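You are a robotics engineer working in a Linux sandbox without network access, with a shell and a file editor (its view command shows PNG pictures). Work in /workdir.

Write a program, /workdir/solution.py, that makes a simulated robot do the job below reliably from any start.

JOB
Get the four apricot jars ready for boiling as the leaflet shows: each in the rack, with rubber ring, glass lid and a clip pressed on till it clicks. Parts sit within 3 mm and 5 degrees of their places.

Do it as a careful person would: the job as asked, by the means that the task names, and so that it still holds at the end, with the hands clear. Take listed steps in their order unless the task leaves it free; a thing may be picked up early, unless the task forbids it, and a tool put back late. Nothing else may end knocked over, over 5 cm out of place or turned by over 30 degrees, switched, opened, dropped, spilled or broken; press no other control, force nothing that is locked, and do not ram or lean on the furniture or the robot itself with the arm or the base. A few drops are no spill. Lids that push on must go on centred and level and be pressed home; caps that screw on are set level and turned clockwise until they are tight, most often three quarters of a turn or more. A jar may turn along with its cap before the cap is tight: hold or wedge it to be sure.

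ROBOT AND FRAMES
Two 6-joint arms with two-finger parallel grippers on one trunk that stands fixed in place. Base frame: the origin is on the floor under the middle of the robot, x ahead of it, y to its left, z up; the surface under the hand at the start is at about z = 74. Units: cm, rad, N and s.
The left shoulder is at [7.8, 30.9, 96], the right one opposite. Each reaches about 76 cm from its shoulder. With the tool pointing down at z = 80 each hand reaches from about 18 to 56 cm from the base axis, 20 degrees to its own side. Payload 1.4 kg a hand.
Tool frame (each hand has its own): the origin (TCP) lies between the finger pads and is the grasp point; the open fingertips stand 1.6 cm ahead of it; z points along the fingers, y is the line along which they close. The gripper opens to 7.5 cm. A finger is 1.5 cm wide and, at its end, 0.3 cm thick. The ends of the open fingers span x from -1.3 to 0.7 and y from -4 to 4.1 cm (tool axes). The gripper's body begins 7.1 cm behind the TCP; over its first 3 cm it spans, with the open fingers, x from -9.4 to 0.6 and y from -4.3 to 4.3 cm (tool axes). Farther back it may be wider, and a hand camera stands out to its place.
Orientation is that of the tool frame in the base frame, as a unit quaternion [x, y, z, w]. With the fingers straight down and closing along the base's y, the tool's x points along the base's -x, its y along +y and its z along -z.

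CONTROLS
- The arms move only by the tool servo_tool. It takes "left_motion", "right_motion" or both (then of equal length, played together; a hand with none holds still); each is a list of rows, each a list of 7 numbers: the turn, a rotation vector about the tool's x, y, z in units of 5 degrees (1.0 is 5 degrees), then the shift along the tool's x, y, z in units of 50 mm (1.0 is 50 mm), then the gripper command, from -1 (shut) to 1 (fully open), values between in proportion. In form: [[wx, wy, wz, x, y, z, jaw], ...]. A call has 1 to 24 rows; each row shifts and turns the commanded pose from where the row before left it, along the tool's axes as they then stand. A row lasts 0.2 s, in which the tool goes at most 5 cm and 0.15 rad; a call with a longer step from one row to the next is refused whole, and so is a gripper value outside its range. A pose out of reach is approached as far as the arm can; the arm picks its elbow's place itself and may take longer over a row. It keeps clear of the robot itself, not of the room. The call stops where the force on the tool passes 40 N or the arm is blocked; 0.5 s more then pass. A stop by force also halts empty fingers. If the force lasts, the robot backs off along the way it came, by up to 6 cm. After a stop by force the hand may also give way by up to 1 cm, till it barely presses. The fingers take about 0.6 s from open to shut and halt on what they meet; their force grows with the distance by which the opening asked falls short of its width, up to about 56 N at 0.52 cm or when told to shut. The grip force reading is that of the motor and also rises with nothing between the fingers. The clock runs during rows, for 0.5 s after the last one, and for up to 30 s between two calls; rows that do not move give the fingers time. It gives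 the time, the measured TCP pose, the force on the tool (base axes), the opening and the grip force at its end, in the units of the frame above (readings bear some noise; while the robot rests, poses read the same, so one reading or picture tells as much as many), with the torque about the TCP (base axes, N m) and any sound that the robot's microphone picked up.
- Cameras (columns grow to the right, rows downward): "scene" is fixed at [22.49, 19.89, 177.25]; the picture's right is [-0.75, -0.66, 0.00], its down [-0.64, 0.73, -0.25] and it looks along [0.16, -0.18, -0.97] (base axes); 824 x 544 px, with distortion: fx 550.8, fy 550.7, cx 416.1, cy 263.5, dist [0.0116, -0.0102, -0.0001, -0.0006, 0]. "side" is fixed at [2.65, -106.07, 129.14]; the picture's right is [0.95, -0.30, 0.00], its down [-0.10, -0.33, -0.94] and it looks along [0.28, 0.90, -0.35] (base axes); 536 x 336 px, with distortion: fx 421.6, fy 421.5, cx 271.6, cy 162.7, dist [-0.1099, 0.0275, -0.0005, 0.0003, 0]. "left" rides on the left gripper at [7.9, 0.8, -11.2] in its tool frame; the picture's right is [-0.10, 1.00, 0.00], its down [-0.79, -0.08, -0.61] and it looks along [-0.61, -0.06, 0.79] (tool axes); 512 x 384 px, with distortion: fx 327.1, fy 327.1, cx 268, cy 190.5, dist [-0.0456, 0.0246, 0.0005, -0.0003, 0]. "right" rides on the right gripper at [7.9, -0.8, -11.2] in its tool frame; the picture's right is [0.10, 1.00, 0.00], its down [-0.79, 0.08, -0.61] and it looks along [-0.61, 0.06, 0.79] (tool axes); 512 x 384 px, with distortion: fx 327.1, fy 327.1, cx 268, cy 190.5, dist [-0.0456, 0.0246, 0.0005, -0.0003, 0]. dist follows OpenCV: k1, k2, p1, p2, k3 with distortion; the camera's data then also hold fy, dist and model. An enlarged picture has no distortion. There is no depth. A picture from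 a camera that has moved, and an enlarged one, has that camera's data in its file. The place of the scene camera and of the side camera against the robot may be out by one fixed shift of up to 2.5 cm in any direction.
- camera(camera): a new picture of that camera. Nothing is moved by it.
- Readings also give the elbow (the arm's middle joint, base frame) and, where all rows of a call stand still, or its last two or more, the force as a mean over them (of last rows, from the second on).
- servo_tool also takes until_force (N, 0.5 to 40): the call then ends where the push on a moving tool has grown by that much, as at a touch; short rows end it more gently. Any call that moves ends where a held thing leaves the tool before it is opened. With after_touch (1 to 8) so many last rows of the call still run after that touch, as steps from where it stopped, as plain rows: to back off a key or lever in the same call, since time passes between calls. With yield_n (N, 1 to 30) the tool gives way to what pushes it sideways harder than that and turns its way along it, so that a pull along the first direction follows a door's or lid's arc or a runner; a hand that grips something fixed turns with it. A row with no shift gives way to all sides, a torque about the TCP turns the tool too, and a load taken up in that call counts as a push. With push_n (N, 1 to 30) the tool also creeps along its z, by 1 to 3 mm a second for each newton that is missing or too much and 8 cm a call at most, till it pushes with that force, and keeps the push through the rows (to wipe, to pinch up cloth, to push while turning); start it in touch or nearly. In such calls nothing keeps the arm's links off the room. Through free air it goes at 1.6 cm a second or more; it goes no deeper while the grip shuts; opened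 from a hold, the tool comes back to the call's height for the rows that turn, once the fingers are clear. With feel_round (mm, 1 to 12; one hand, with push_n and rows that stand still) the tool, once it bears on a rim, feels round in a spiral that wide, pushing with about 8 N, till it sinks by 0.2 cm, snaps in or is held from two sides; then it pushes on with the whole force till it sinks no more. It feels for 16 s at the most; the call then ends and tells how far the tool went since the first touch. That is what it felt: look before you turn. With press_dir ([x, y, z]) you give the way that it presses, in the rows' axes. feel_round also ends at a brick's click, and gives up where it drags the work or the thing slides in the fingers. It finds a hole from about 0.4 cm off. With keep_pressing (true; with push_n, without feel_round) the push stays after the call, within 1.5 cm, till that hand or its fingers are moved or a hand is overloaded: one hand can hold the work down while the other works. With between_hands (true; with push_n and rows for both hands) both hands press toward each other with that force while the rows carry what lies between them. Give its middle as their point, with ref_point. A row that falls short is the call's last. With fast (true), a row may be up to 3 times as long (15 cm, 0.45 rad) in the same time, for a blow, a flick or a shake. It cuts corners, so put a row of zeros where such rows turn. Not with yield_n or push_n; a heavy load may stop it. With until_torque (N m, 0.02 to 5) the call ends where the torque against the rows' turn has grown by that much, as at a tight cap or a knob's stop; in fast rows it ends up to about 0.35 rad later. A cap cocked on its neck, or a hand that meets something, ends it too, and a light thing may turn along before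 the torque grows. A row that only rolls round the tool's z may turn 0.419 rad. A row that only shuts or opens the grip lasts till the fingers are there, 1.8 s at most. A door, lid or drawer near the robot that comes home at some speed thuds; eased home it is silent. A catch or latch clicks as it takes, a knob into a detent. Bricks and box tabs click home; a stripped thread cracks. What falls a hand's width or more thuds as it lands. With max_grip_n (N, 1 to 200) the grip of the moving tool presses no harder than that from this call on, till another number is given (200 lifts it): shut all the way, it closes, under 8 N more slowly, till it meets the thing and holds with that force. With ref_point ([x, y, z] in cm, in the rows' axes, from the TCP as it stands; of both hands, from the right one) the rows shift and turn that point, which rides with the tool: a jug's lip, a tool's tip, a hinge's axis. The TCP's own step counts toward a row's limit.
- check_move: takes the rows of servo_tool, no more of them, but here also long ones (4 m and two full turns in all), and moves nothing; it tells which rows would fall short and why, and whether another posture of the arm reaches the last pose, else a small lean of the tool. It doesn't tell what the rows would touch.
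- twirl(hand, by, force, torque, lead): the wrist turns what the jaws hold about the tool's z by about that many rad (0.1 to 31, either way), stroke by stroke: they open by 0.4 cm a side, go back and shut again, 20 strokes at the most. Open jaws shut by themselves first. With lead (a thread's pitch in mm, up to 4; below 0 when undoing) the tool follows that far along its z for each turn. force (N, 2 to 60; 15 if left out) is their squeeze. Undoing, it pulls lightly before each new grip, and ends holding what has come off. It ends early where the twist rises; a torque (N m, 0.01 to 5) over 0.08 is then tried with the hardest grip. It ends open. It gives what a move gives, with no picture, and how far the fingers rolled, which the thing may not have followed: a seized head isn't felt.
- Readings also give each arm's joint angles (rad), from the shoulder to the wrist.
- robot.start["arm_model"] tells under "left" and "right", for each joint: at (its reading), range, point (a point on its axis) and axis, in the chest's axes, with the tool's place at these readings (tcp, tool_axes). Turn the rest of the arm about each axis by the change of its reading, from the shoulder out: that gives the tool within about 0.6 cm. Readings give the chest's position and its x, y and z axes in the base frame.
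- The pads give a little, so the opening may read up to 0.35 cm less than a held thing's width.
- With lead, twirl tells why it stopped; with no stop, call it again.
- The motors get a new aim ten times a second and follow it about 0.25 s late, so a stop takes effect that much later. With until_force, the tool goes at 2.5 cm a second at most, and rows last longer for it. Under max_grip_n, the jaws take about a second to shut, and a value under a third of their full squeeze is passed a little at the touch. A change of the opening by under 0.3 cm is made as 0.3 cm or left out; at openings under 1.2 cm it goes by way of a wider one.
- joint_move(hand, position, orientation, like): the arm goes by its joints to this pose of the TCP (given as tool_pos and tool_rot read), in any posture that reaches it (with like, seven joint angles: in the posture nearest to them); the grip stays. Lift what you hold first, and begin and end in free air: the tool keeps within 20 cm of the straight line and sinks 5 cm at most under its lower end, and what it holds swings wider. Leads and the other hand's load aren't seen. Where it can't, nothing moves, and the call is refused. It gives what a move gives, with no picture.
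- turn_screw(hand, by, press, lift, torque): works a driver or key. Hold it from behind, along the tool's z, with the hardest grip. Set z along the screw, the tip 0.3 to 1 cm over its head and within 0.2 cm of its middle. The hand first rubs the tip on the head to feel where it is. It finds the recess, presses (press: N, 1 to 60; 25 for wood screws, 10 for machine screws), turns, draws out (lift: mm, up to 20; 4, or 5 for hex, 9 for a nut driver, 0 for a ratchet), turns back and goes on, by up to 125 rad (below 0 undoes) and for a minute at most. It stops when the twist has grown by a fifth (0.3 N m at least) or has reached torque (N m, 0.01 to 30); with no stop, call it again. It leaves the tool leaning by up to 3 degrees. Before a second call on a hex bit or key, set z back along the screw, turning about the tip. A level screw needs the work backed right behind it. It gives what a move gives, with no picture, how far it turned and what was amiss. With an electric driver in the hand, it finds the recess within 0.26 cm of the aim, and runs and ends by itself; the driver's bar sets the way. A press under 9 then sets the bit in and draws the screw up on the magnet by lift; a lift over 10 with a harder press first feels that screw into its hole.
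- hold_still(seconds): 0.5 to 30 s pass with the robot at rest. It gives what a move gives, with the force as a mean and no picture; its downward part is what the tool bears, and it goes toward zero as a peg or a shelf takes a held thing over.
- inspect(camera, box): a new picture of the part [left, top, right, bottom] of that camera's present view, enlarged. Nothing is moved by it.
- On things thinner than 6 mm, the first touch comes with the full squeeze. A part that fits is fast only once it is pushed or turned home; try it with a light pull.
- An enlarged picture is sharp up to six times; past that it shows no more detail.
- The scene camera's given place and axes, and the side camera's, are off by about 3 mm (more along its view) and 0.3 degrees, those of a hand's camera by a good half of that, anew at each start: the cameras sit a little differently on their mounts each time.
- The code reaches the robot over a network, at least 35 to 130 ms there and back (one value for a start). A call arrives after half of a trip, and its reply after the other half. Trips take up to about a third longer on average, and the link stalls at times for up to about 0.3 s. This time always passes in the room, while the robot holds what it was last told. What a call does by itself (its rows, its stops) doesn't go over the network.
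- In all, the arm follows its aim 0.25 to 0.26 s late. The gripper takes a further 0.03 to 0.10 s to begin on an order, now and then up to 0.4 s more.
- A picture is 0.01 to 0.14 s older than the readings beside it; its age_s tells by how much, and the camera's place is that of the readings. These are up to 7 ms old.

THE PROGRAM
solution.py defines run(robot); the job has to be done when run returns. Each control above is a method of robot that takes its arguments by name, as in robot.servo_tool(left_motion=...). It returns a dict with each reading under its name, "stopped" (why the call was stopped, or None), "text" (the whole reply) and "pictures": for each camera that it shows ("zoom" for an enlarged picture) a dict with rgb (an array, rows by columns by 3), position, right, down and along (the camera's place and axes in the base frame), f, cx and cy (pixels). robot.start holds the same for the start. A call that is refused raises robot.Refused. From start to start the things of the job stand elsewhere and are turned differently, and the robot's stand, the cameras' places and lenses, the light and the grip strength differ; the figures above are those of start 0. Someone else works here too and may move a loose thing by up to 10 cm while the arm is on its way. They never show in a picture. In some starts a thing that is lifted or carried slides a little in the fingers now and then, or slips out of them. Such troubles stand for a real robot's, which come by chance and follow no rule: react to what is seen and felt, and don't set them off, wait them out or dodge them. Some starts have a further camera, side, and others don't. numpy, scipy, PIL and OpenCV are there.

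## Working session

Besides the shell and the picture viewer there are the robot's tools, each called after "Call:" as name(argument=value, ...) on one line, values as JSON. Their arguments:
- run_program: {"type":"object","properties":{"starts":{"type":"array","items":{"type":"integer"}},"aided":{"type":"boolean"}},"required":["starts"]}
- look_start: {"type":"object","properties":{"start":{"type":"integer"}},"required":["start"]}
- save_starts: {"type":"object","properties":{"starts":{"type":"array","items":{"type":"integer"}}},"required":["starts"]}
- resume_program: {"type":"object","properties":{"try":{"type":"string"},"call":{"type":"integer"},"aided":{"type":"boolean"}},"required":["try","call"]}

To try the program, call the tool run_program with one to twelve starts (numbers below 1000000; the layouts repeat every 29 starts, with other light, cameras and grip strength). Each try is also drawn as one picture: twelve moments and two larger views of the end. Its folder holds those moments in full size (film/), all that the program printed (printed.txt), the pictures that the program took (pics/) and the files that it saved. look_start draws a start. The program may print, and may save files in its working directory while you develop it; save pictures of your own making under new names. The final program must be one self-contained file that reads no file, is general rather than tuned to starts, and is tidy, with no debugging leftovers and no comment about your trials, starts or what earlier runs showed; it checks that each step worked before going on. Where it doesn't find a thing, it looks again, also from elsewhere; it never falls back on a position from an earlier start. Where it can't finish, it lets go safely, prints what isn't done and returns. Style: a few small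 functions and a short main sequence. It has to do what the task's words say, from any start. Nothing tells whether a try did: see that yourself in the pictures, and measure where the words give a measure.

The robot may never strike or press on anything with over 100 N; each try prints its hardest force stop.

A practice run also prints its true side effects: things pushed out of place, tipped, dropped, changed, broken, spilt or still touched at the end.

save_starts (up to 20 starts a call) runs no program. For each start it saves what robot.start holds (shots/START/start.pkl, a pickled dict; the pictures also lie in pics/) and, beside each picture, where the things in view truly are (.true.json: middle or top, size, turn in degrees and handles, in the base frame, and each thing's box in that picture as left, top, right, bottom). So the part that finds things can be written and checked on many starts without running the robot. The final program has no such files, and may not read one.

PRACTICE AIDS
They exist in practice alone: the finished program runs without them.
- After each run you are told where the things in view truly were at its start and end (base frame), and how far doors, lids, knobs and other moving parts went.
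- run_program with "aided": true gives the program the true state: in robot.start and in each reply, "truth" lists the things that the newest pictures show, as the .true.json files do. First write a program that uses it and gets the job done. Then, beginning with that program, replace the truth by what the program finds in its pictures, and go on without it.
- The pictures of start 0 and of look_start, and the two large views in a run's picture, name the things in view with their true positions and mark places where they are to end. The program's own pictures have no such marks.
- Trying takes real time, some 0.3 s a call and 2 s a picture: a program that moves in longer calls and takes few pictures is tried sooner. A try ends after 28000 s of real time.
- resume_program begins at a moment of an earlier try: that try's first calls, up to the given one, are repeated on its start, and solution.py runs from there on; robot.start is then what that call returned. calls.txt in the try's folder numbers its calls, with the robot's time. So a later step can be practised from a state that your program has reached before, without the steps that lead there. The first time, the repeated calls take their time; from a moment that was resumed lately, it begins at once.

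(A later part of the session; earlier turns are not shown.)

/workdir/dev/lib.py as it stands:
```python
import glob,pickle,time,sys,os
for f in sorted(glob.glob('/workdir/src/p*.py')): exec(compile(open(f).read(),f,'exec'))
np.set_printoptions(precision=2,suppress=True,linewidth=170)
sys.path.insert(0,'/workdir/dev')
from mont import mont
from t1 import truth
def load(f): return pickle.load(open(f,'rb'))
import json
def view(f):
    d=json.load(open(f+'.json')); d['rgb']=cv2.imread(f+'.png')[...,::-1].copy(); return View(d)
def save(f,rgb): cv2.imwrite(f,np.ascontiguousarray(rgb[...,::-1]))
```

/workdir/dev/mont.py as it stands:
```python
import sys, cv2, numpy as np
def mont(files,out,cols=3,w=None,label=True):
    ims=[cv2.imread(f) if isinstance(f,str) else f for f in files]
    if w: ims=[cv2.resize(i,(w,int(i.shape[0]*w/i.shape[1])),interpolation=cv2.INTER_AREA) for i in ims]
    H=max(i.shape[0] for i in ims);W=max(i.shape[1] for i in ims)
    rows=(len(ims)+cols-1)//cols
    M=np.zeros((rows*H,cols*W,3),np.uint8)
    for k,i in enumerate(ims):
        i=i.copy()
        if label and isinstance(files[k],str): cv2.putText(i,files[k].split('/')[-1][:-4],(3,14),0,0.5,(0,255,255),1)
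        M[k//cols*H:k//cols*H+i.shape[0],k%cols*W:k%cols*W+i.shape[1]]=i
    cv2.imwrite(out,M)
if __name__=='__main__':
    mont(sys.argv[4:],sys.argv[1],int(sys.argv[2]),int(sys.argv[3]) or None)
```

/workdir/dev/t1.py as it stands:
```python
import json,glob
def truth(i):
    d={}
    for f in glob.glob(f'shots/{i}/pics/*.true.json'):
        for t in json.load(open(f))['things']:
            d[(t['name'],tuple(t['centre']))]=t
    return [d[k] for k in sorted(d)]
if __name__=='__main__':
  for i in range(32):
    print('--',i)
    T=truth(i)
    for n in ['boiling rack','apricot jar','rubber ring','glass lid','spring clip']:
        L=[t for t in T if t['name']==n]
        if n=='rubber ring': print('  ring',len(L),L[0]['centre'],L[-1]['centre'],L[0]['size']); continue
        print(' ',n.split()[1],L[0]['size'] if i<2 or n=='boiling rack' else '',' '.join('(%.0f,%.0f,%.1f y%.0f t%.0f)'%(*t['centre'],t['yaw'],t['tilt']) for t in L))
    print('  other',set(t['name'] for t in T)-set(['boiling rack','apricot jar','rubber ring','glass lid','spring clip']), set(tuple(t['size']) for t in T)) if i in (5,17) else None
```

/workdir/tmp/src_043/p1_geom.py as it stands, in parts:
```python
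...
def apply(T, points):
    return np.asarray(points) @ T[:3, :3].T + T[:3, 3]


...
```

```bash
cd /workdir && cat src/p8_skills.py
```

```text
# ---------------------------------------------------------------- getting to know the arms

def park(room, arm):
    if room.rack is None:
        arm.resync()
        arm.go(PARK[arm.side])
    elif norm(arm.miss(PARK[arm.side])) > 6:
        travel(room, arm, PARK[arm.side])


def find_fingers(arm):
    """Correct the camera's mount by where the open fingers show in its picture."""
    tips = search(arm.look(apply(arm.T, CUBE * [1, 4.8, 2])), "fingers", [arm.T], 0.8, [0.003] * 3 + [0.4] * 3)
    if tips.score > 0.45:
        arm.mount = inv(tips.T) @ arm.T @ arm.mount


def outlooks(room, arm):
    """Roomy poses from which the hand's camera sees the rack, with their joint angles."""
    middle, obstacles, found = room.rack[:3, 3], room.obstacles(), []
    for yaw, back, z, lean in itertools.product(YAWS, (0, 7, 14, 22, 30), (88, 95), (0.1, 0.35, 0.6)):
        T = aim(yaw, lean, middle * [1, 1, 0] + rot(Z * yaw) @ [-back, 0, z])
        u, view = arm.solve(T, 0.2), View(arm.wide.picture, T @ arm.mount)
        if u is not None and view.inside(view.project(middle), 70) and min(clearance(T, OPEN, obstacles)) > 5:
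            found.append((u, T))
    return found


def sight_rack(room, arm, trust, zoom=True):
    """The hand camera's true pose and its weight, judged by the rack's holes; None if too few show."""
    view = arm.look(apply(room.rack, circle(12, 0)) if zoom else None)
    match = match_holes(view, room.rack, trust)
    if match is None or len(match[0]) < 12:
        return None
    arm.white = white_of(view, room.rack) if not arm.sightings else arm.white
    return camera_from_holes(view, room.rack, *match)


def calibrate(room, arm, count):
    """Learn the arm's errors from looks at the rack out of postures that differ as much as they can."""
    find_fingers(arm)
    options, visited = outlooks(room, arm), []
    while options and len(arm.sightings) < count and len(visited) < count + 4:
        if arm.sightings:
            u, T = max(options, key=lambda option: min(norm((option[0] - other) * [1.5, 1.5, 1.5, 1, 1, 0.6]) for other in visited))
        else:
            u, T = min(options, key=lambda option: norm(option[1][:3, 3] - room.rack[:3, 3] - Z * 30) + 5 * abs(option[0][5]))
        options = [option for option in options if norm(option[0] - u) > 0.2]
        visited.append(u)
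        with contextlib.suppress(Trouble):
            travel(room, arm, T)
            sighting = sight_rack(room, arm, 1.0 if arm.sightings else 0.2, zoom=bool(arm.sightings))
            if sighting:
                arm.learn(*sighting)
    park(room, arm)


def look_around(room, kind):
    """Search with the hands' cameras for what the fixed camera does not show."""
    for arm, y in [(room.left, 32), (room.right, -28)][::1 if kind in ("jar", "ring") else -1]:
        for yaw in np.array([-1.6, -0.8, 0, 0.8, 1.6]) * np.sign(y):
            if room.missing(kind):
                with contextlib.suppress(Trouble):
                    travel(room, arm, aim(yaw, 0.15, (33, y, 95)))
                    room.find(arm, arm.look(), [kind], 2)
        park(room, arm)


# ---------------------------------------------------------------- taking and setting down

LYING = {"jar": [np.eye(3), rot(Y * np.pi / 2), rot(X * np.pi / 2)], "ring": [np.eye(3)], "lid": [np.eye(3)], "clip": [rot(X * roll * DEG) for roll in (0, 65, 90, -65, -90, 180)]}
DROP = {"jar": -0.2, "ring": 1.05, "lid": 0.1, "clip": 0.1}
IN_VIEW = {"jar": 0.75, "ring": 1.0, "lid": 1.0, "clip": 1.0}
GATE = {"jar": 3.6, "ring": 1.5, "lid": 1.8, "clip": 3.0}


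def close_up(arm, kind, T):
    return arm.look(Thing(kind, T).middle + CUBE * [4.3, 4.3, 4.5 if kind == "jar" else 2])


def locate(arm, kind, T, within=1.5, others=()):
    """The thing expected at T, or else in one of the other poses, as the hand's camera sees it from here, or None."""
    view = close_up(arm, kind, T)
    thing = recognise(view, kind, [T], within, CLOSELY)
    if len(others) and thing.score < 0.45:
        thing = likeliest_of([thing, recognise(view, kind, [T, *others], within, FREELY)])
    return thing if thing.score > SURE else None


def expect(arm, thing, within):
    seen = locate(arm, thing.kind, thing.T, within)
    if seen is None:
        raise Trouble("a %s is not where it was seen" % thing.kind)
    return seen


def vantage(room, arm, hover, points, share):
    """The nearest pose behind a hover from which the hand's camera sees that share of the points."""
    ahead, obstacles = unit((hover @ arm.mount)[:3, 2] * [1, 1, 0]), cKDTree(room.obstacles())

    def rate(T):
        view, way = View(arm.wide.picture, T @ arm.mount), norm(T - hover)
        free = way == 0 or arm.solve(T, 0.03) is not None and leeway(arm, T, obstacles) > 1.2
        return min(view.inside(view.project(points), 8).mean(), share) - 0.015 * way - (not free)

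    return best([shift(Z * up - ahead * back) @ hover for back in range(0, 21, 2) for up in (0, 4)], rate)[1]


def sink(arm, T, point, height):
    """From a hover, bring a point of the hand to that height straight above where T has it."""
    for limit in (1.5 * DEG, 2.3 * DEG):
        if arm.skew(T, point) > limit:
            arm.go(arm.above(T, point, max(height + 1.5, -arm.miss(T, point)[2])))
    above = arm.above(T, point, height)
    stopped = arm.stroke(above, point)
    arm.trim(above, point)
    return stopped


def lower(arm, T, point, gate):
    """Straight down from a hover till the point of the hand is where T has it, lined up at the gate's height."""
    stopped = sink(arm, T, point, gate) or arm.stroke(T, point, speed=0.7)
    if not stopped and arm.miss(T, point)[2] < -0.15:
        stopped = arm.stroke(T, point)
    if stopped or arm.miss(T, point)[2] < -0.6:
        raise Trouble("the %s hand met something on its way down" % arm.side)
    arm.trim(T, point, tries=2)


def rise(arm, height, point=(0, 0, 0)):
    arm.stroke(shift(Z * height) @ arm.T, point, speed=1.5)
    arm.resync()


def sits(thing, seat, play):
    """Whether a thing is level and down in its seat, and no farther than play from its middle."""
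    off = thing.middle - Thing(thing.kind, seat).middle
    return norm(off[:2]) < play and abs(off[2]) < 0.85 and thing.tilt < 4.5 * DEG


def found_seated(room, thing):
    """Note a thing as seated if it turns out to sit in a holder that was left in doubt."""
    for holder in list(room.touched):
        if room.due(holder) == thing.kind != "clip" and sits(thing, room.seat(thing.kind, holder), 0.7):
            room.settle(thing, holder)
    return thing.holder is not None


def approach(room, arm, thing, T, pad):
    """Hover over a thing with the hand at T in its frame; tells whether it lies as was thought."""
    travel(room, arm, vantage(room, arm, arm.above(thing.T @ T, pad, HOVER), thing.points, IN_VIEW[thing.kind]))
    others = [Thing(thing.kind, resting(thing.kind, R, thing.foot)) for R in rests(thing.kind)]
    seen = locate(arm, thing.kind, thing.T, 2.5, [other.T for other in others if thing.kind == "clip" or lying(other) == lying(thing)])
    if seen is None or any(clash(seen, other) for other in room.things if other is not thing):
        room.distrust(thing)
        raise Trouble("a %s is not where it was seen" % thing.kind)
    change, thing.T, thing.score = inv(thing.T) @ seen.T, seen.T, seen.score
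    return not found_seated(room, thing) and norm(change[:3, 3]) < 2 and norm(rotvec(change)) < 14 * DEG


def open_gap(arm, ring, grip):
    """Push a ring against its peg, so that a finger fits in on the other side."""
    lower(arm, ring.T @ astride(grip), grip.pad, 2.0)
    arm.jaws(5.8, rows=2)
    arm.jaws(6.6)
    rise(arm, 3.0, grip.pad)
    arm.jaws(grip.opening)
    arm.go(arm.above(ring.T @ grip.T, grip.pad, 4.5))
    arm.stroke(arm.above(ring.T @ grip.T, grip.pad, 2.5), grip.pad)
    ring.T = expect(arm, ring, 1.5).T


def take_hold(room, arm, thing, grip):
    """Shut the fingers on a thing; from here on it is the arm's load."""
    arm.jaws(0, grip.force)
    if not grip.widths[0] < arm.width < grip.widths[1]:
        arm.jaws(grip.opening, rows=2)
        room.distrust(thing)
        raise Trouble("the fingers missed a %s" % thing.kind)
    held = inv(arm.T) @ thing.T
    if thing.kind == "clip":
        across = held[:3, np.abs(held[1, :3]).argmax()]
        held = shift(grip.pad) @ turn(np.cross(across, Y) * np.sign(across[1])) @ shift(-grip.pad) @ held
    arm.source = thing
    arm.load, arm.grip = Thing(thing.kind, shift(-Y * apply(held @ grip.T, grip.pad)[1]) @ held), grip
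    room.things = [other for other in room.things if other is not thing]


def pick(room, arm, thing, grip):
    """Lift a thing; False if it lay otherwise than was thought, so that the move has to be planned again."""
    arm.jaws(OPEN if thing.kind == "ring" else grip.opening)
    if not approach(room, arm, thing, astride(grip) if thing.kind == "ring" else grip.T, grip.pad):
        return False
    if thing.kind == "ring":
        open_gap(arm, thing, grip)
        if found_seated(room, thing):
            return False
    elif thing.kind != "jar":
        sink(arm, thing.T @ grip.T, grip.pad, 3.0)
        thing.T = (locate(arm, thing.kind, thing.T, 1.0) or thing).T
    lower(arm, thing.T @ grip.T, grip.pad, 1.5 if thing.kind == "ring" else 2.5)
    take_hold(room, arm, thing, grip)
    rise(arm, 4.0, grip.pad)
    return True


def check_load(arm):
    """See how the load sits in the fingers now."""
    load, T, pad = arm.load, arm.T, shift(arm.grip.pad)
    view = close_up(arm, load.kind, T @ load.T)
    slides = ([np.eye(4)] + [shift(way) for way in (0.6 * X, -0.6 * X, -0.6 * Z, 0.6 * Z, 1.2 * Z)]
              + [pad @ turn(Y * angle) @ inv(pad) for angle in (0.2, -0.2, 0.45, -0.45)])
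    fits = [fit(view, load.kind, T @ slide @ load.T, [0.05, 0.08, 0.05, 0.3, 0.08, 0.3], T[:3, :3]) for slide in slides]
    seen = max(fits, key=lambda thing: thing.score + 0.03 * (thing is fits[0]))
    if seen.score < 0.17 or seen.colour < 0.06 or arm.width < arm.grip.widths[0]:
        raise Trouble("a %s has slipped in the fingers" % load.kind)
    if load.kind == "jar" and lying(arm.source):
        seen = likeliest_of(both_ways(view, seen))
    load.T = inv(T) @ seen.T


def hold_over(room, arm, goal):
    travel(room, arm, arm.above(goal @ inv(arm.load.T), arm.load.T[:3, 3], HOVER + (arm.load.kind == "clip")))
    check_load(arm)


def carry(room, arm, goals):
    """Bring the load over the handiest of the goals, and return that one."""
    rating, goal = best_goal(room, arm, arm.load, arm.load.T, arm.grip.opening, goals)
    if rating == -np.inf:
        raise Trouble("the %s cannot be set down as it is held" % arm.load.kind)
    hold_over(room, arm, goal)
    if (arm.T @ arm.load.T)[:3, 2] @ goal[:3, 2] < 0:
        raise Trouble("the %s is held the wrong way round" % arm.load.kind)
    return goal


def release(room, arm):
    """Let go of the load and rise; it is a loose thing again."""
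    thing = Thing(arm.load.kind, arm.T @ arm.load.T, 1.0)
    arm.jaws(max(arm.grip.opening, 1.6), rows=2)
    arm.load = None
    room.things.append(thing)
    rise(arm, HOVER - 0.5, arm.grip.pad)
    return thing


def set_down(room, arm, goals):
    goal = carry(room, arm, goals)
    lower(arm, goal @ inv(arm.load.T), arm.load.T[:3, 3], 2.5)
    thing = release(room, arm)
    thing.T = settled(thing.kind, goal)


def hand_over(room, holder):
    """Pass the clip from the right hand to the left, which takes it across its legs; returns its goals."""
    giver, taker = room.right, room.left
    check_load(giver)
    grip, goals = plan_take(room, holder)
    travel(room, giver, plan_meeting(room, grip))
    check_load(giver)
    clip = Thing("clip", giver.T @ giver.load.T)
    taker.jaws(OPEN)
    travel(room, taker, taker.above(clip.T @ grip.T, grip.pad, HOVER))
    clip = expect(taker, clip, 2.5)
    sink(taker, clip.T @ grip.T, grip.pad, 3.5)
    clip = expect(taker, clip, 1.0)
    lower(taker, clip.T @ grip.T, grip.pad, 2.5)
    take_hold(room, taker, clip, grip)
    giver.jaws(4.0, rows=2)
    giver.load = None
    giver.go(giver.T @ shift(-Z * 7), speed=2)
    park(room, giver)
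    return goals


# ---------------------------------------------------------------- putting the jars together

def true_seat(room, arm, kind, holder):
    """The seat's place as the hand's camera shows it: by the rack's holes for a jar, else by the part below."""
    seat = room.seat(kind, holder)[:3, 3]
    if kind == "jar":
        travel(room, arm, vantage(room, arm, arm.T, apply(room.rack, DISC), 0.6))
        sighting = sight_rack(room, arm, 0.3)
        place = sighting and apply(arm.T @ arm.mount @ inv(sighting[0]), seat)
    else:
        below = room.stack(holder)[-1]
        seen, top = locate(arm, below.kind, below.T, 1.0), JAR_TOP * (below.kind == "jar")
        place = apply(seen.T, Z * top) + Z * (SEAT[kind] - SEAT[below.kind] - top) if seen and seen.tilt < 5.5 * DEG else None
    if place is None or norm(place - seat) > 1.3:
        room.doubt(holder)
        raise Trouble("the seat for a %s is not where it was" % kind)
    return place


def press(arm):
    """Push the held clip straight down, harder and harder, till it is heard to snap on; then let up."""
    point = arm.load.T[:3, 3]
    arm.stroke(shift(-Z * 0.8) @ arm.T, point)
    start, touch = arm.u, arm.T
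    for force in range(5, 30, 3):
        stopped = arm.bear(start, point, [force] * 3)
        if arm.snapped or stopped or norm(arm.miss(touch, point)[:2]) > 0.5 + 0.025 * force:
            break
    arm.bear(start, point, force * (not stopped) * np.array([0.6, 0.3, 0.1, 0, 0]))


def slip_over(arm, T):
    """Lower the held clip till it hovers just over the lid's middle; False if a leg lands on the lid's edge."""
    hooks = apply(arm.load.T, -Z * 2.1)
    sink(arm, T, hooks, GATE["clip"])
    halfway = arm.above(T, hooks, 1.1)
    if arm.stroke(halfway, hooks, speed=0.7) or arm.miss(halfway, hooks)[2] < -0.6:
        return False
    close = shift(Z * 0.4) @ T
    arm.stroke(close, arm.load.T[:3, 3])
    arm.trim(close, arm.load.T[:3, 3], tries=3)
    return True


def snap_on(room, arm, holder, goal):
    """Line the clip up from close above and press it on. It only takes in the lid's very middle."""
    arm.snapped, nudge = False, np.zeros(3)
    along, across = iter([0, 0.15, -0.15, 0.28, -0.28]), iter([0, 0.2, -0.2])
    while np.isfinite(nudge).all():
        sink(arm, goal @ inv(arm.load.T), arm.load.T[:3, 3], GATE["clip"] + 0.5)
        check_load(arm)
        goal = pose(goal[:3, :3], true_seat(room, arm, "clip", holder))
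        if slip_over(arm, goal @ shift(nudge) @ inv(arm.load.T)):
            press(arm)
            nudge[1] = next(across, np.nan)
        else:
            nudge[0] = next(along, np.nan)
        if arm.snapped:
            return
        rise(arm, GATE["clip"] + 1.0 + (goal - arm.T @ arm.load.T)[2, 3], arm.load.T[:3, 3])
    raise Trouble("a clip did not snap on")


def seat_load(room, arm, holder):
    """Bring the load down into its seat, a clip till it snaps on; returns its pose there."""
    kind = arm.load.kind
    goal = carry(room, arm, turned(room.seat(kind, holder), kind))
    goal = pose(goal[:3, :3], true_seat(room, arm, kind, holder))
    if norm((goal - arm.T @ arm.load.T)[:2, 3]) > 1.6:
        hold_over(room, arm, goal)
    room.touched.add(holder)
    if kind == "clip":
        snap_on(room, arm, holder, goal)
    else:
        lower(arm, shift(Z * DROP[kind]) @ goal @ inv(arm.load.T), arm.load.T[:3, 3], GATE[kind])
    return goal


def install(room, arm, holder):
    """Put the load in its seat and check that it sits there. If it lies askew it counts as loose."""
    goal = seat_load(room, arm, holder)
    thing = release(room, arm)
    if thing.kind != "clip":
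        travel(room, arm, vantage(room, arm, arm.T, thing.points, IN_VIEW[thing.kind]))
        leaning = [resting(thing.kind, R, Thing(thing.kind, goal).foot) for R in rests(thing.kind)[:9]]
        seen = locate(arm, thing.kind, goal, 1.5, leaning)
        if seen is None:
            raise Trouble("a %s is not where it was put" % thing.kind)
        thing.T = seen.T
    if thing.kind == "clip" or sits(thing, goal, 0.8 if thing.kind == "jar" else 0.4):
        room.settle(thing, holder)


def advance(room, kind, holder):
    """Make one move towards getting a thing of that kind into the holder."""
    if not room.loose(kind):
        look_around(room, kind)
    if not room.loose(kind):
        room.mirages = []
    move = plan(room, kind, holder)
    park(room, move.arm.other)
    if not pick(room, move.arm, move.thing, move.grip):
        return
    arm, goals = (move.arm, move.goals) if move.goals else (room.left, hand_over(room, holder))
    if norm(goals[0][:3, 3] - room.seat(kind, holder)[:3, 3]) < 1:
        install(room, arm, holder)
    else:
        set_down(room, arm, goals)


def clear_hands(room):
    """After a trouble: get both hands out of the way and empty."""
    for arm in (room.right, room.left):
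        if arm.T[2, 3] < 92:
            arm.jaws(arm.asked)
            rise(arm, 6.5)
        if arm.load and arm.width < arm.grip.widths[0]:
            arm.load = None
        if arm.load:
            with contextlib.suppress(Trouble):
                check_load(arm)
            put_aside(room, arm)
        park(room, arm)


def put_aside(room, arm):
    """Set the load down on a free spot, as near as may be to where it came from."""
    load = arm.load
    lie = [rot(Z * yaw) @ R for yaw in YAWS for R in LYING[load.kind]]
    for spot in itertools.islice(free_spots(room, load, arm.source.middle[:2]), 20):
        rating, goal = best_goal(room, arm, load, load.T, arm.grip.opening, [resting(load.kind, R, spot) for R in lie])
        if rating > -np.inf:
            travel(room, arm, arm.above(goal @ inv(load.T), load.T[:3, 3], 4))
            arm.stroke(goal @ inv(load.T), load.T[:3, 3], speed=0.7)
            release(room, arm)
            return
    raise Trouble("there is no place for the %s in the %s hand" % (load.kind, arm.side))
```

```bash
cd /workdir && cat dev/harness.py dev/stub.sh dev/lg.sh dev/py && cat dev/dry.py | head -150 && ls tmp | head -100
```

```text
import lib, traceback, copy
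from lib import *
G=lib.__dict__
class S: pass
st=S(); st.n=0; st.truth=[]; st.t=0; st.cp=0; st.room=None; st.off=np.zeros(3); st.t0=time.time(); st.pics=True
def log(*a):
    with open('log.txt','a') as f: print('%4d'%st.n,*a,file=f)
class Count:
    def __init__(s,r): s.r=r; s.start=r.start; s.Refused=r.Refused
    def __getattr__(s,k):
        f=getattr(s.r,k)
        def g(**kw):
            out=f(**kw); st.n+=1; st.t=out.get('t',st.t)
            if out.get('truth') and out.get('pictures'): st.truth=out['truth']
            for l in out.get('text','').split('\n'):
                if l.startswith('heard'): log('   SOUND',l)
                elif k=='servo_tool' and l.strip() and not l.startswith(('t:','left_','right_','chest')) and 'stopped in' not in l and 'joints allow' not in l and 'stops so far' not in l: log('   TEXT',l[:260])
            if out.get('stopped'): log('   STOP',out['stopped'])
            return out
        return g
def bbc(th): return apply(th.T,{'jar':Z*4.2,'clip':-Z*0.87}.get(th.kind,0*Z))
def true_near(kind,p):
    L=[t for t in st.truth if t['name'].split()[-1]==kind]
    t=min(L,key=lambda t:norm(np.array(t['centre'])+st.off-p),default=None)
    return None if t is None or norm(np.array(t['centre'])+st.off-p)>3 else dict(t,p=np.array(t['centre'])+st.off)
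def hook(name,after=None,before=None,owner=None):
    f=getattr(owner,name) if owner else G[name]
    def g(*a,**k):
        if before: before(*a,**k)
        r=f(*a,**k)
        if after: after(r,*a,**k)
        return r
    if owner: setattr(owner,name,g)
    else: G[name]=g
st.hist=[]
def after_search(th,view,kind,*a,**k): st.last=(view,th); st.hist=st.hist[-12:]+[st.last]
hook('search',after_search); hook('recognise',after_search)
def overlay(tag):
    view,th=st.last; im=np.ascontiguousarray(view.rgb[...,::-1]); p,_=outline(th.kind,apply(inv(th.T),view.T[:3,3]))
    for q in view.project(apply(th.T,p)): cv2.circle(im,tuple(int(c) for c in np.clip(q,-999,2999)*8),7,(0,255,0),-1,cv2.LINE_AA,3)
    os.makedirs('ov',exist_ok=True); cv2.imwrite('ov/%04d_%s.jpg'%(st.n,tag),im)
def after_locate(r,arm,kind,T,*a,**k):
    th=st.last[1]; t=true_near(kind,bbc(th)); who=sys._getframe(2).f_code.co_name; who=sys._getframe(3).f_code.co_name if who in ('g','expect') else who
    log('  see %-10s %-4s s%.2f'%(who,kind,th.score),'d',th.T[:3,3]-T[:3,3],'r%.0f tilt %.1f'%(norm(rotvec(inv(T)@th.T))/DEG,th.tilt/DEG),*(('err',bbc(th)-t['p'],'T',t['tilt']) if t else ()),'' if r else 'NONE')
    overlay(who+'_'+kind); dump(who+'_'+kind,st.last[0],guess=T,found=th.T,tool=arm.T)
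hook('locate',after_locate)
st.fits=[]
def after_fit(r,view,*a,**k): st.fits=st.fits+[(view,r)] if len(st.fits)<10 else st.fits
hook('fit',after_fit)
def dump(tag,view,**k):
    os.makedirs('dump',exist_ok=True); pickle.dump(dict(pic=view.picture,T=view.T,white=view.white,truth=st.truth,off=st.off,**k),open('dump/%04d_%s.pkl'%(st.n,tag),'wb'))
_cl=G['check_load']
def check_load(arm):
    old=arm.load.T.copy(); st.fits=[]
    try: _cl(arm)
    finally:
        k=max(range(10),key=lambda k:st.fits[k][1].score+0.03*(k==0)); st.last=(st.fits[k][0],Thing(arm.load.kind,arm.T@arm.load.T,st.fits[k][1].score)); th=st.last[1]; t=true_near(th.kind,bbc(th)); new=inv(arm.T)@th.T
        log('  load %s #%d s%.2f (%.2f) w%.2f'%(th.kind,k,th.score,st.fits[0][1].score,arm.width),'d',apply(new,SHAPE[th.kind].mean(0))-apply(old,SHAPE[th.kind].mean(0)),'r',(rotvec(new@inv(old))/DEG).round(0),'tilt %.1f'%(th.tilt/DEG),*(('err',bbc(th)-t['p'],'T',t['tilt']) if t else ())); overlay('load_'+th.kind); dump('load_'+th.kind,st.last[0],tool=arm.T,old=old,found=th.T)
G['check_load']=check_load
_tr=G['travel']
def travel(room,arm,goal):
    try: _tr(room,arm,goal)
    except Trouble as e: log('  TRAVEL',e,'goal',goal[:3,3],arm.solve(goal,-0.04),'at',arm.T[:3,3],arm.u); raise
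G['travel']=travel
def after_identify(r,room,cam,kinds,spot):
    st.last=max([h for h in st.hist if h[0] is st.hist[-1][0]],key=lambda l:l[1].score); th=st.last[1]; kind=th.kind; t=true_near(kind,bbc(th))
    if not r or th.score<0.3 or (t and (norm(bbc(th)-t['p'])>1.3 or abs(t['tilt']-th.tilt/DEG)>15)): log('  id',kind,r,'s%.2f'%th.score,th.middle,'tilt %.0f'%(th.tilt/DEG),*(('err',bbc(th)-t['p'],t['tilt']) if t else ())); overlay('id_'+kind)
hook('identify',after_identify,owner=Room)
def after_rack(r,room):
    t=[t for t in st.truth if 'rack' in t['name']]
    if t and not st.off.any(): st.off=np.r_[room.rack[:2,3]-t[0]['centre'][:2],0]
    log('rack',room.rack[:3,3],'%.1f'%(heading(room.rack[:3,0])/DEG),st.off)
hook('find_rack',after_rack,owner=Room)
hook('survey',lambda r,room: log('SURVEY',[(k,len(room.loose(k)),room.missing(k)) for k in KINDS]),owner=Room)
def before_learn(arm,C,W): st.inn=((C@inv(arm.mount))[:3,3]-arm.T[:3,3],rotvec(inv(arm.T)@C@inv(arm.mount))/DEG)
hook('learn',lambda r,arm,C,W: log('  cal',arm.side,arm.T[:3,3].round(0),*st.inn,'fit',np.array([norm(arm.misfit(s,arm.error)) for s in arm.sightings]).round(1)),before_learn,owner=Arm)
hook('find_fingers',lambda r,arm: log('fingers',arm.side,'%.2f'%st.last[1].score,(inv(arm.T)@st.last[1].T)[:3,3]))
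def lean_of(T): return 'yaw %.0f lean %.0f'%(heading(T[:3,1])/DEG-90,np.arccos(-T[2,2])/DEG)
hook('plan',lambda m,room,kind,holder: log('PLAN',kind,holder,m.arm.side,m.thing.middle.round(1),'tilt %.0f'%(m.thing.tilt/DEG),lean_of(m.thing.T@m.grip.T),'r%.1f'%m.rating,*(() if m.goal is None else ('to',m.goal[:3,3].round(1),lean_of(m.goal@m.grip.T))),'t %.0f cpu %.0f'%(st.t,time.process_time())))
hook('plan_meeting',lambda r,room,grip: log('  handover',r[:3,3],lean_of(r),'take lean %.2f'%-grip.T[2,0]))
hook('lower',lambda r,arm,T,point,gate: log('  lowered miss',arm.miss(T,point),(rotvec(T@inv(arm.T))/DEG).round(1),'F',arm.reply[arm.side+'_contact_force']))
hook('slip_over',lambda r,arm,T: log('  slip',r,arm.miss(T,arm.load.T[:3,3]),(rotvec(T@inv(arm.T))/DEG).round(1),'F',arm.reply[arm.side+'_contact_force']))
hook('take_hold',lambda r,room,arm,thing,grip: log('  hold',arm.side,arm.width,'miss',arm.miss(thing.T@grip.T,grip.pad)))
hook('true_seat',lambda r,room,arm,kind,holder: log('  seat d',r-room.seat(kind,holder)[:3,3]))
def after_bear(r,arm,start,point,forces): log('    bear %.0f'%forces[0],apply(forward(arm.u,arm.base),point)-apply(forward(start,arm.base),point),arm.reply[arm.side+'_contact_force'])
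hook('bear',after_bear,owner=Arm)
_take=G['take_hold']
def take_hold(room,arm,thing,grip):
    j=Arm.jaws
    def jaws(s,w,*a,**k):
        if w: 
            log('  MISSED width',s.width,'F',s.reply[s.side+'_contact_force']); st.n-=1; v=arm.look(); os.makedirs('ov',exist_ok=True); save('ov/%04d_missed.jpg'%st.n,v.rgb); st.n+=1
        j(s,w,*a,**k)
    Arm.jaws=jaws
    try: _take(room,arm,thing,grip)
    finally: Arm.jaws=j
G['take_hold']=take_hold
def after_install(r,room,arm,holder):
    if room.things[-1].holder is None: return log('  ASKEW',room.things[-1].kind)
    th=room.stack(holder)[-1]; t=true_near(th.kind,bbc(th)); j=true_near('jar',room.seat('jar',holder)[:3,3]+Z*4.2)
    if t: log('  DONE',th.kind,'true off',t['p']-bbc(th) if th.kind=='jar' or not j else t['p']-j['p'],'tilt',t['tilt'],'yaw',t['yaw'] if th.kind=='clip' else '')
hook('install',after_install)
def checkpoint(room,*a):
    r=room.scene.robot; objs=(room.scene,room.left,room.right)
    for o in objs: o.robot=None
    c=copy.deepcopy(room)
    for o in objs: o.robot=r
    for o in (c.scene,c.left,c.right): o.wide.rgb=o.wide.rgb[...,:0]; o.wide.picture=dict(o.wide.picture,rgb=o.wide.rgb); o.wide.cache={}
    os.makedirs('cp',exist_ok=True); pickle.dump((c,st.off),open('cp/%d.pkl'%st.n,'wb'))
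hook('advance',before=checkpoint)
st.troubles=0
def _print(*a):
    log('TROUBLE/PRINT',*a); st.troubles+=1
    if st.troubles>st.most: log('END t %.0f cpu %.0f wall %.0f'%(st.t,time.process_time(),time.time()-st.t0)); raise Enough
class Enough(BaseException): pass
G['print']=_print
def run(robot,resume=None,limit=None,most=3,trace=True,moves=None,fresh=False):
    st.trace=trace
    if moves:
        st.moves=0
        def cnt(*a):
            st.moves+=1
            if st.moves>moves: raise Enough
        hook("advance",before=cnt)
    st.most=most
    robot=Count(robot)
    if limit:
        f=G['open_steps']; G['open_steps']=lambda room: [s for s in f(room) if limit(s)]
    if resume:
        room,st.off=load('/workdir/runs/%s/cp/%d.pkl'%resume); st.n=resume[1]
        for o in (room.scene,room.left,room.right): o.robot=robot
        room.left.other,room.right.other=room.right,room.left
        for a in (room.left,room.right):
            if fresh: a.lead=np.outer([0,1,-1],FRICTION)
            if isinstance(a.lead,dict): a.lead=np.array([0*FRICTION,a.lead[1],a.lead[-1]]); a.way=a.way.astype(int); a.snapped=False
        cls=G['Room']; gr=G['get_ready']; G['Room']=lambda robot: room; G['get_ready']=lambda room: G.update(Room=cls,get_ready=gr)
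    try: G['run'](robot)
    except Enough: pass
    except Exception: log(traceback.format_exc()); raise
    finally: log('END t %.0f cpu %.0f wall %.0f'%(st.t,time.process_time(),time.time()-st.t0))
def survey_only(robot):
    robot=Count(robot); st.most=99
    room=Room(robot)
    for arm in (room.left,room.right): arm.resync(); arm.go(PARK[arm.side])
    room.survey()
    for t in room.things:
        tr=true_near(t.kind,bbc(t)); log(t.kind,t.middle.round(1),'s%.2f c%.2f tilt %.0f'%(t.score,t.colour,t.tilt/DEG),*(('err',(bbc(t)-tr['p']).round(1),tr['tilt']) if tr else ('NOTRUTH',)))
    st.n=0; checkpoint(room)
def at_press(robot,resume,fn):
    """run till the press, checkpoint there, then call fn(room,arm)"""
    def press(arm,*a):
        checkpoint(st.room); fn(st.room,arm,*a); raise Enough
    G['press']=press; hook('advance',before=lambda room,*a: setattr(st,'room',room))
    run(robot,resume=resume,most=1)
def from_cp(robot,resume,fn):
    robot=Count(robot); st.most=99
    room,st.off=load('/workdir/runs/%s/cp/%d.pkl'%resume); st.n=resume[1]; st.room=room
    for o in (room.scene,room.left,room.right): o.robot=robot
    fn(room)
st.trace=False
def cmd_of(arm):
    c=inverse(arm.command,arm.base); return None if c is None else ((c-arm.u)*1000).round(0)
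def tau_of(arm):
    T=forward(arm.u,arm.base); J=[]
    for n in np.eye(6)*1e-5:
        U=forward(arm.u+n,arm.base); J.append(np.r_[(U-T)[:3,3]/100,rotvec(U@inv(T))]/1e-5)
    return (-np.array(J)@np.r_[arm.reply[arm.side+'_contact_force'],arm.reply[arm.side+'_ft_torque']]/STIFFNESS*1000).round(0)
def after_follow(r,arm,path,**k):
    if st.trace and len(path):
        who=sys._getframe(2).f_code.co_name
        log('     f %-7s n%d'%(who,len(path)),'want',((path[-1]-st.u0)*1000).round(0),'short',((path[-1]-arm.u)*1000).round(0),'p',arm.T[:3,3].round(2),'cmd',cmd_of(arm),'F',arm.reply[arm.side+'_contact_force'])
hook('follow',after_follow,lambda arm,*a,**k: setattr(st,'u0',arm.u),owner=Arm)
def far_test(robot):
    robot=Count(robot); st.most=99
    arm=Arm(robot,'left'); arm.resync()
    for u0 in ([-0.44,0.95,0.71,0.99,0.07,0.2],[-0.44,1.05,0.55,0.99,0.07,0.2]):
        u0=np.array(u0); arm.follow(arm.line(arm.u,u0,3.5)); c=inverse(arm.command,arm.base)
        log('at',arm.u,cmd_of(arm),tau_of(arm))
        base=arm.u.copy()
        for d in ([0,0,0],[0,0,0],[31,0,0],[68,4,-35],[68,4,-35],[40,0,-15],[40,-15,-15],[40,-30,-15],[40,-45,-15],[40,-30,-15],[40,-15,-15],[40,0,-15],[40,15,-15],[40,30,-15],[40,45,-15],[0,30,0],[-30,30,20],[-60,30,40],[-30,30,20]):
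            c=base+np.r_[0,d,0,0]/1000; T=forward(c,arm.base); arm.send([T,T])
            log(d,'u',((arm.u-base)*1000).round(0)[1:4],'cmd-u',cmd_of(arm)[1:4],'tau',tau_of(arm)[1:4],'F',arm.reply['left_contact_force'],arm.reply['left_joint angles'])
def far_test(robot):
    robot=Count(robot); st.most=99
    arm=Arm(robot,'left'); arm.resync(); out=[]
    for u0 in ([-0.44,0.95,0.71,0.99,0.07,0.2],[-0.44,0.45,1.5,0.7,0.07,0.2]):
        u0=np.array(u0); arm.follow(arm.line(arm.u,u0,3.5))
        base=arm.u.copy(); box=[200,120,328,216]; first=None
        for d in ([0,0,0],[0,0,0],[31,0,0],[68,4,-35],[68,4,-35],[40,0,-15],[40,-15,-15],[40,-30,-15],[40,-45,-15],[40,-30,-15],[40,-15,-15],[40,0,-15],[40,15,-15],[40,30,-15],[40,45,-15],[0,30,0],[-30,30,20]):
            c=base+np.r_[0,d,0,0]/1000; T=forward(c,arm.base); arm.send([T,T])
            r=robot.inspect(camera='left',box=box); v=View(r['pictures']['zoom'])
            out.append(dict(d=d,u=arm.u,base=base,read=arm.read,joints=arm.reply['left_joint angles'],pic=v.picture,T=v.T))
    pickle.dump(out,open('far.pkl','wb'))
def path_test(robot):
    robot=Count(robot); st.most=99; st.trace=True
    room=Room(robot); arm=room.right
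    for a in (room.left,room.right): a.resync(); a.go(PARK[a.side])
    goal=np.array([0.07,0.93,1.17,1.09,-0.29,1.08]); start=arm.u
    path=arm.line(arm.u,goal,3.5)
    for u in path: log(u,forward(u,arm.base)[:3,3])
    r=arm.follow(path); log('fast',r,arm.u)
    for c in robot.start['pictures']: robot.camera(camera=c)
    arm.resync(); arm.go(PARK['right'])
    for k in range(0,len(path),2):
        r=arm.follow(path[k:k+2]); log('slow',k,r,arm.u)
        if r: break
def path_test(robot):
    robot=Count(robot); st.most=99; st.trace=True
    room=Room(robot); a=room.left
    a.resync(); room.right.resync()
    for u in ([-0.9,0.0,1.45,0.2,0,0],[-1.2,0.0,1.45,0.6,0,0]):
        a.follow(list(a.u+(np.array(u)-a.u)*k/12 for k in range(1,13))); log(a.T@a.mount)
        robot.camera(camera='left'); robot.camera(camera='side')
def path_test(robot):
    robot=Count(robot); st.most=99; st.trace=True
    room=Room(robot); a=room.left
    a.resync(); room.right.resync(); room.right.go(PARK['right'])
    for u in ([-1.1,0.0,1.45,0.75,0,0],[-1.1,-0.8,2.2,0.6,0,0]):
        a.follow(list(a.u+(np.array(u)-a.u)*k/12 for k in range(1,13))); log(a.T@a.mount)
        robot.camera(camera='left'); robot.camera(camera='side')
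#!/bin/bash
cat > /workdir/solution.py <<F
import os; os.environ['OMP_NUM_THREADS']='1'; os.environ['OPENBLAS_NUM_THREADS']='1'
import sys; sys.path.insert(0,'/workdir/dev')
import harness
def run(robot): harness.$1
F
/workdir/dev/py -c "import solution" && echo stub ok
#!/bin/bash
# lg.sh run start [from-pattern]
f=/workdir/runs/$1_start$2/log.txt
grep -v "^  File\|^    [a-z~^]\|^     " $f | awk -v p="${3:-.}" 'f||$0~p{f=1;print}' | sed 's/\[ */[/g; s/  */ /g; s/ \]/]/g' | cut -c1-200
#!/bin/bash
cd /workdir; OMP_NUM_THREADS=1 OPENBLAS_NUM_THREADS=1 PYTHONPATH=/workdir/dev:$PYTHONPATH exec python "$@"
# ideal-arm dry run of the whole job
import lib, builtins
from lib import *
G=lib.__dict__
out=[]
def P(*a): out.append(' '.join(str(x) for x in a))
def lean_of(T): return 'yaw %.0f lean %.0f'%(wrap(heading(T[:3,1])-np.pi/2)/DEG,np.arccos(-T[2,2])/DEG)
class Rob: pass
def make(i,seed=0):
    rng=np.random.default_rng(100*seed+i)
    rb=Rob(); rb.start=load(f'shots/{i}/start.pkl'); r=Room(rb); T=truth(i)
    f='/workdir/tmp/fix%d.pkl'%i
    rk=[t for t in T if 'rack' in t['name']][0]; r.rack=pose(rot(Z*rk['yaw']*DEG),(*rk['centre'][:2],PLATE))
    if not os.path.exists(f):
        w=View(rb.start['pictures']['scene']); jr=[t for t in json.load(open(f'shots/{i}/pics/000_scene.true.json'))['things'] if t['name'].split()[-1] in ('ring','lid')]
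        fit_=least_squares(lambda x:(View(w.picture,shift(x)@w.given).project(np.array([t['centre'] for t in jr]))-np.array([np.reshape(t['box'],(2,2)).mean(0) for t in jr])).ravel(),np.zeros(3))
        w.T=shift(fit_.x)@w.given; w.white=white_of(w,r.rack)
        pickle.dump((find_mats(w),find_leaflet(w,r.rack)),open(f,'wb'))
    r.mats,r.leaflet=load(f)
    fix={6:(65.5,2,-2),14:(63.7,-9,-5),23:(59.7,0,-2),24:(57.7,1,0)}.get(i)
    if fix: r.leaflet=apply(pose(rot(Z*fix[2]*DEG),(fix[0],r.rack[1,3]+fix[1],TABLE)),[(0.45*z,y,z) for z in np.arange(0,30,1.8) for y in np.arange(-22,23,1.8)])
    for t in T:
        k=t['name'].split()[-1]
        if k=='rack': continue
        R=rot(Z*t['yaw']*DEG)
        if k=='clip': R=rot(Z*np.pi*rng.integers(2))@R@rot(X*t['tilt']*DEG)
        elif t['tilt']>45: R=R@rot(X*t['tilt']*DEG*rng.choice([-1,1]))
        elif t['tilt']>3:
            c=np.array(t['centre']); m=min(r.mats,key=lambda m:norm(m[0][:3,3]-c)); q=(c-m[0][:3,3])@m[0][:3,:2]; ax=np.argmax(np.abs(q)-m[1]); o=m[0][:3,ax]*np.sign(q[ax]); R=rot(np.cross(Z,o)*t['tilt']*DEG)
        r.things.append(Thing(k,resting(k,R,np.r_[t['centre'][:2],t['foot_top_z'][0]]),1.0))
    while r.missing('clip'):
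        c=r.loose('clip')[0].middle+np.r_[rng.uniform(-5,25),rng.uniform(-10,10),0]; c[2]=r.floor(c)
        th=Thing('clip',resting('clip',rot(Z*rng.uniform(0,7))@rot(X*np.pi/2),c),1.0)
        if cKDTree(r.obstacles()).query(th.points)[0].min()>3 and c[0]<60 and c[1]>-38 and np.ptp(r.floor(th.points))==0: r.things.append(th)
    if os.environ.get('FAR'):
        k,x=os.environ['FAR'].split(); th=max(r.loose(k),key=lambda t:t.middle[0]); th.T=shift(X*(float(x)-th.middle[0]))@th.T
        th.T=resting(k,np.eye(3),np.r_[th.middle[:2],r.floor(th.middle)])
    r.pegs=[t.points for t in r.loose('ring')]
    for a in (r.left,r.right): a.u=a.solve(PARK[a.side]); a.unsure=False
    return r
N=collections.Counter()
def follow(s,path,**k):
    N['rows']+=len(path); N['calls']+=1+len(path)//24
    if len(path): s.u=np.array(path[-1])
    return False
def jaws(s,w,force=200,rows=1): N['calls']+=1; s.asked=w; s.width=w if w else s.want
Arm.follow=follow; Arm.jaws=jaws; Arm.resync=lambda s: None; Arm.send=lambda s,*a,**k: False
_th=G['take_hold']
def take_hold(room,arm,thing,grip): arm.want=np.mean(grip.widths); _th(room,arm,thing,grip)
G['take_hold']=take_hold
def locate(arm,kind,T,*a,**k):
    N['calls']+=1; v=View(arm.wide.picture,arm.T@arm.mount); s=v.inside(v.project(Thing(kind,T).points)).mean()
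    if s<0.7 and kind!='jar' or s<0.3: P('   poor view',sys._getframe(1).f_code.co_name,kind,'%.2f'%s)
    return Thing(kind,T,1.0)
G['locate']=locate; G['check_load']=lambda arm: N.update(['calls']); G['press']=lambda arm: setattr(arm,'snapped',True)
G['sight_rack']=lambda room,arm,*a,**k: (arm.T@arm.mount,None); Room.survey=lambda s: None
_pl=G['plan']
def plan(room,k,h):
    m=_pl(room,k,h); N['moves']+=1
    if V: P(k,h,m.arm.side,m.thing.middle.round(0),'t%.0f'%(m.thing.tilt/DEG),lean_of(m.thing.T@m.grip.T),'r%.1f'%m.rating,*(() if m.goal is None else ('to',m.goal[:3,3].round(0),lean_of(m.goal@m.grip.T))))
    return m
G['plan']=plan
_ph=G['plan_meeting']
def plan_meeting(room,g):
    T=_ph(room,g)
    if V: P('    HO',T[:3,3].round(0),lean_of(T),'take',lean_of(T@room.right.load.T@g.T),'%.2f'%np.arccos(-g.T[2,2]))
    return T
G['plan_meeting']=plan_meeting
V=os.environ.get('V')
def job(i,seed=0):
    N.clear(); r=make(i,seed); t0=time.time()
    while open_steps(r) and N['moves']<40:
        k,h=open_steps(r)[0]; n=len(open_steps(r))
        try: advance(r,k,h)
        except Trouble as e:
            import traceback; tb=[f.name for f in traceback.extract_tb(sys.exc_info()[2])][2:]
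            P('  !',k,h,e,'/'.join(tb),[t.middle.round(0) for t in r.loose(k)] if 'taken' in str(e) else '')
            for o in (r.scene,r.left,r.right): o.robot=None
            pickle.dump(r,open('/workdir/tmp/fail%d_%s.pkl'%(i,k),'wb'))
            th=r.left.load or r.right.load
            if th: r.things.append(th)
            else: th=r.loose(k)[0]
            r.settle(th,h)
            for a in (r.left,r.right): a.u=a.solve(PARK[a.side]); a.load=None
    builtins.print('--',i,dict(N),'%.0fs'%(time.time()-t0),*['\n'+o for o in out],flush=True); out.clear()
if __name__=='__main__':
    for i in [int(a) for a in sys.argv[1:]]: job(i,int(os.environ.get('SEED',0)))
L1.png
L13.png
L15.png
L16.png
L19.png
L2.png
L21.png
L24.png
L3.png
L4.png
L7.png
L8.png
a.png
a.py
a.txt
b.png
b.txt
bias.py
blk.py
c.py
clip_hand.png
clip_tiles.png
e.py
ez.py
fail0_clip.pkl
fail10_clip.pkl
fail11_clip.pkl
fail12_clip.pkl
fail13.pkl
fail13_clip.pkl
fail14_clip.pkl
fail15_clip.pkl
fail15_lid.pkl
fail17_clip.pkl
fail18_clip.pkl
fail19.pkl
fail19_clip.pkl
fail19_lid.pkl
fail1_clip.pkl
fail20_clip.pkl
fail21_clip.pkl
fail22_clip.pkl
fail23_clip.pkl
fail23_lid.pkl
fail24_clip.pkl
fail25_clip.pkl
fail26_clip.pkl
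fail27.pkl
fail27_clip.pkl
fail27_lid.pkl
fail28_clip.pkl
fail2_clip.pkl
fail3.pkl
fail3_clip.pkl
fail3_lid.pkl
fail5_clip.pkl
fail6_clip.pkl
fail6_lid.pkl
fail8_clip.pkl
fail9_clip.pkl
far.py
fix0.pkl
fix1.pkl
fix10.pkl
fix11.pkl
fix12.pkl
fix13.pkl
fix14.pkl
fix15.pkl
fix16.pkl
fix17.pkl
fix18.pkl
fix19.pkl
fix2.pkl
fix20.pkl
fix21.pkl
fix22.pkl
fix23.pkl
fix24.pkl
fix25.pkl
fix26.pkl
fix27.pkl
fix28.pkl
fix3.pkl
fix4.pkl
fix5.pkl
fix6.pkl
fix7.pkl
fix8.pkl
fix9.pkl
fl.py
fl2.py
jar_hand.png
jar_tiles.png
k.py
lid_hand.png
lid_tiles.png
m.jpg
m.png
m0.png
```

View /workdir/start0/pics/000_scene.png

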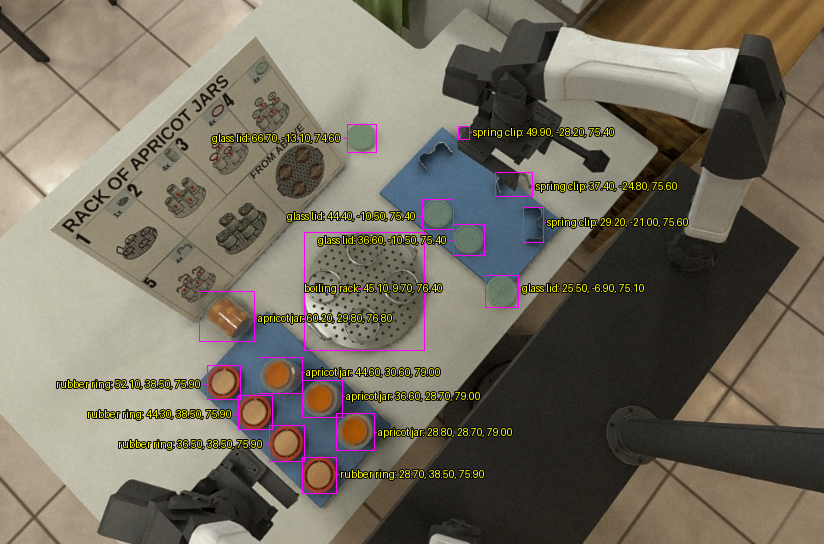

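```bash
cd /workdir && cat dev/lib.py | head -60; cat > tmp/a.py <<'E'
from lib import *
for i in range(29):
    T=truth(i); rk=[t for t in T if 'rack' in t['name']][0]
    P=np.array([t['centre'] for t in T if t is not rk])
    s=load(f'shots/{i}/start.pkl'); c=s['pictures']['scene']['position']
    mats,leaf=load('tmp/fix%d.pkl'%i)
    ys=np.concatenate([apply(f,CUBE*np.r_[h,0]) for f,h in mats])
    print(i,np.round(rk['centre'][:2]),'things x %.0f..%.0f y %.0f..%.0f'%(P[:,0].min(),P[:,0].max(),P[:,1].min(),P[:,1].max()),'mats y %.0f..%.0f'%(ys[:,1].min(),ys[:,1].max()),'cam',np.round(c),'R',np.round(s['right_tool_pos']),'L',np.round(s['left_tool_pos']))
E
dev/py tmp/a.py
```

```text
import glob,pickle,time,sys,os
for f in sorted(glob.glob('/workdir/src/p*.py')): exec(compile(open(f).read(),f,'exec'))
np.set_printoptions(precision=2,suppress=True,linewidth=170)
sys.path.insert(0,'/workdir/dev')
from mont import mont
from t1 import truth
def load(f): return pickle.load(open(f,'rb'))
import json
def view(f):
    d=json.load(open(f+'.json')); d['rgb']=cv2.imread(f+'.png')[...,::-1].copy(); return View(d)
def save(f,rgb): cv2.imwrite(f,np.ascontiguousarray(rgb[...,::-1]))
0 [45. 10.] things x 26..67 y -28..38 mats y -25..42 cam [ 22.  20. 177.] R [ 34. -19.  96.] L [28. 43. 96.]
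1 [48. 18.] things x 28..63 y -16..48 mats y -15..52 cam [ 24.  40. 177.] R [ 31. -10.  96.] L [31. 54. 96.]
2 [44.  8.] things x 26..59 y -28..38 mats y -27..42 cam [ 17.  12. 177.] R [ 32. -23. 101.] L [29. 42. 96.]
3 [55.  2.] things x 35..75 y -36..34 mats y -31..37 cam [ 34.  29. 175.] R [ 28. -28.  96.] L [30. 40. 98.]
4 [45. 19.] things x 26..61 y -18..51 mats y -15..52 cam [ 22.  21. 180.] R [ 30. -14. 101.] L [ 29.  16. 100.]
5 [46.  9.] things x 30..68 y -31..38 mats y -26..43 cam [ 25.  26. 176.] R [ 32. -23. 103.] L [29. 42. 96.]
6 [46. 14.] things x 26..61 y -22..46 mats y -20..50 cam [ -7.  31. 207.] R [ 35. -18.  96.] L [ 30.  15. 101.]
7 [51. 17.] things x 34..63 y -28..48 mats y -15..53 cam [ 11.  13. 177.] R [ 31. -13.  96.] L [26. 47. 96.]
8 [52. 12.] things x 31..67 y -22..45 mats y -21..49 cam [ 23.  21. 178.] R [ 29. -17. 100.] L [ 30.  14. 100.]
9 [57. 10.] things x 34..71 y -31..39 mats y -25..42 cam [ 12.  12. 177.] R [ 33. -22. 101.] L [28. 44. 95.]
10 [58.  4.] things x 39..69 y -35..34 mats y -30..37 cam [ 28.  31. 171.] R [ 31. -24.  96.] L [29. 41. 96.]
11 [51. 10.] things x 30..65 y -31..39 mats y -26..43 cam [ 13.  24. 174.] R [ 30. -14.  96.] L [28. 44. 96.]
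12 [53.  4.] things x 30..65 y -41..34 mats y -30..37 cam [ 26.  30. 174.] R [ 28. -18. 100.] L [29. 41. 96.]
13 [50.  5.] things x 28..64 y -36..34 mats y -32..37 cam [ 16.  10. 176.] R [ 36. -24.  96.] L [30. 41. 96.]
14 [47. 20.] things x 26..54 y -16..50 mats y -15..55 cam [  5.  40. 209.] R [ 31. -12.  96.] L [35. 19. 96.]
15 [52.  6.] things x 36..68 y -29..34 mats y -30..38 cam [ 32.  -3. 178.] R [ 33. -22.  96.] L [29. 42. 99.]
16 [43. 14.] things x 28..54 y -25..44 mats y -20..47 cam [  2.  27. 208.] R [ 35. -19.  96.] L [ 25.  10. 102.]
17 [52.  4.] things x 34..64 y -34..34 mats y -31..37 cam [ 18.  21. 177.] R [ 34. -21.  99.] L [30. 41. 96.]
18 [44. 14.] things x 25..61 y -22..44 mats y -20..48 cam [ 13.  34. 180.] R [ 31. -13.  96.] L [30. 14. 96.]
19 [57. 25.] things x 37..67 y -15..54 mats y -11..57 cam [ 27.  20. 187.] R [ 29. -42.  96.] L [32. 24. 96.]
20 [48. 13.] things x 27..69 y -22..44 mats y -21..48 cam [ 14.  30. 175.] R [ 34. -20.  96.] L [30. 13. 96.]
21 [53. 21.] things x 36..71 y -16..48 mats y -15..52 cam [ 24.  33. 180.] R [32. -8. 96.] L [31. 54. 96.]
22 [41. 15.] things x 26..58 y -24..44 mats y -21..47 cam [  4.   5. 174.] R [ 29. -16. 100.] L [28. 44. 96.]
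23 [40. 19.] things x 19..54 y -12..48 mats y -14..52 cam [  2.  35. 208.] R [27. -6. 96.] L [32. 23. 99.]
24 [42. 14.] things x 24..53 y -24..44 mats y -20..47 cam [-10.  32. 205.] R [ 35. -17.  96.] L [ 31.  14. 101.]
25 [51.  8.] things x 29..62 y -32..39 mats y -26..43 cam [ 10.  13. 174.] R [ 31. -24.  98.] L [28. 42. 96.]
26 [49. 19.] things x 27..57 y -17..50 mats y -15..54 cam [ 21.  19. 180.] R [ 26.  -9. 102.] L [30. 54. 96.]
27 [39. 13.] things x 21..55 y -22..44 mats y -20..47 cam [  3.  -4. 173.] R [ 29. -16. 103.] L [27. 45. 96.]
28 [44.  9.] things x 26..61 y -30..40 mats y -25..44 cam [ 18.  16. 177.] R [ 31. -24.  99.] L [29. 42. 96.]
```

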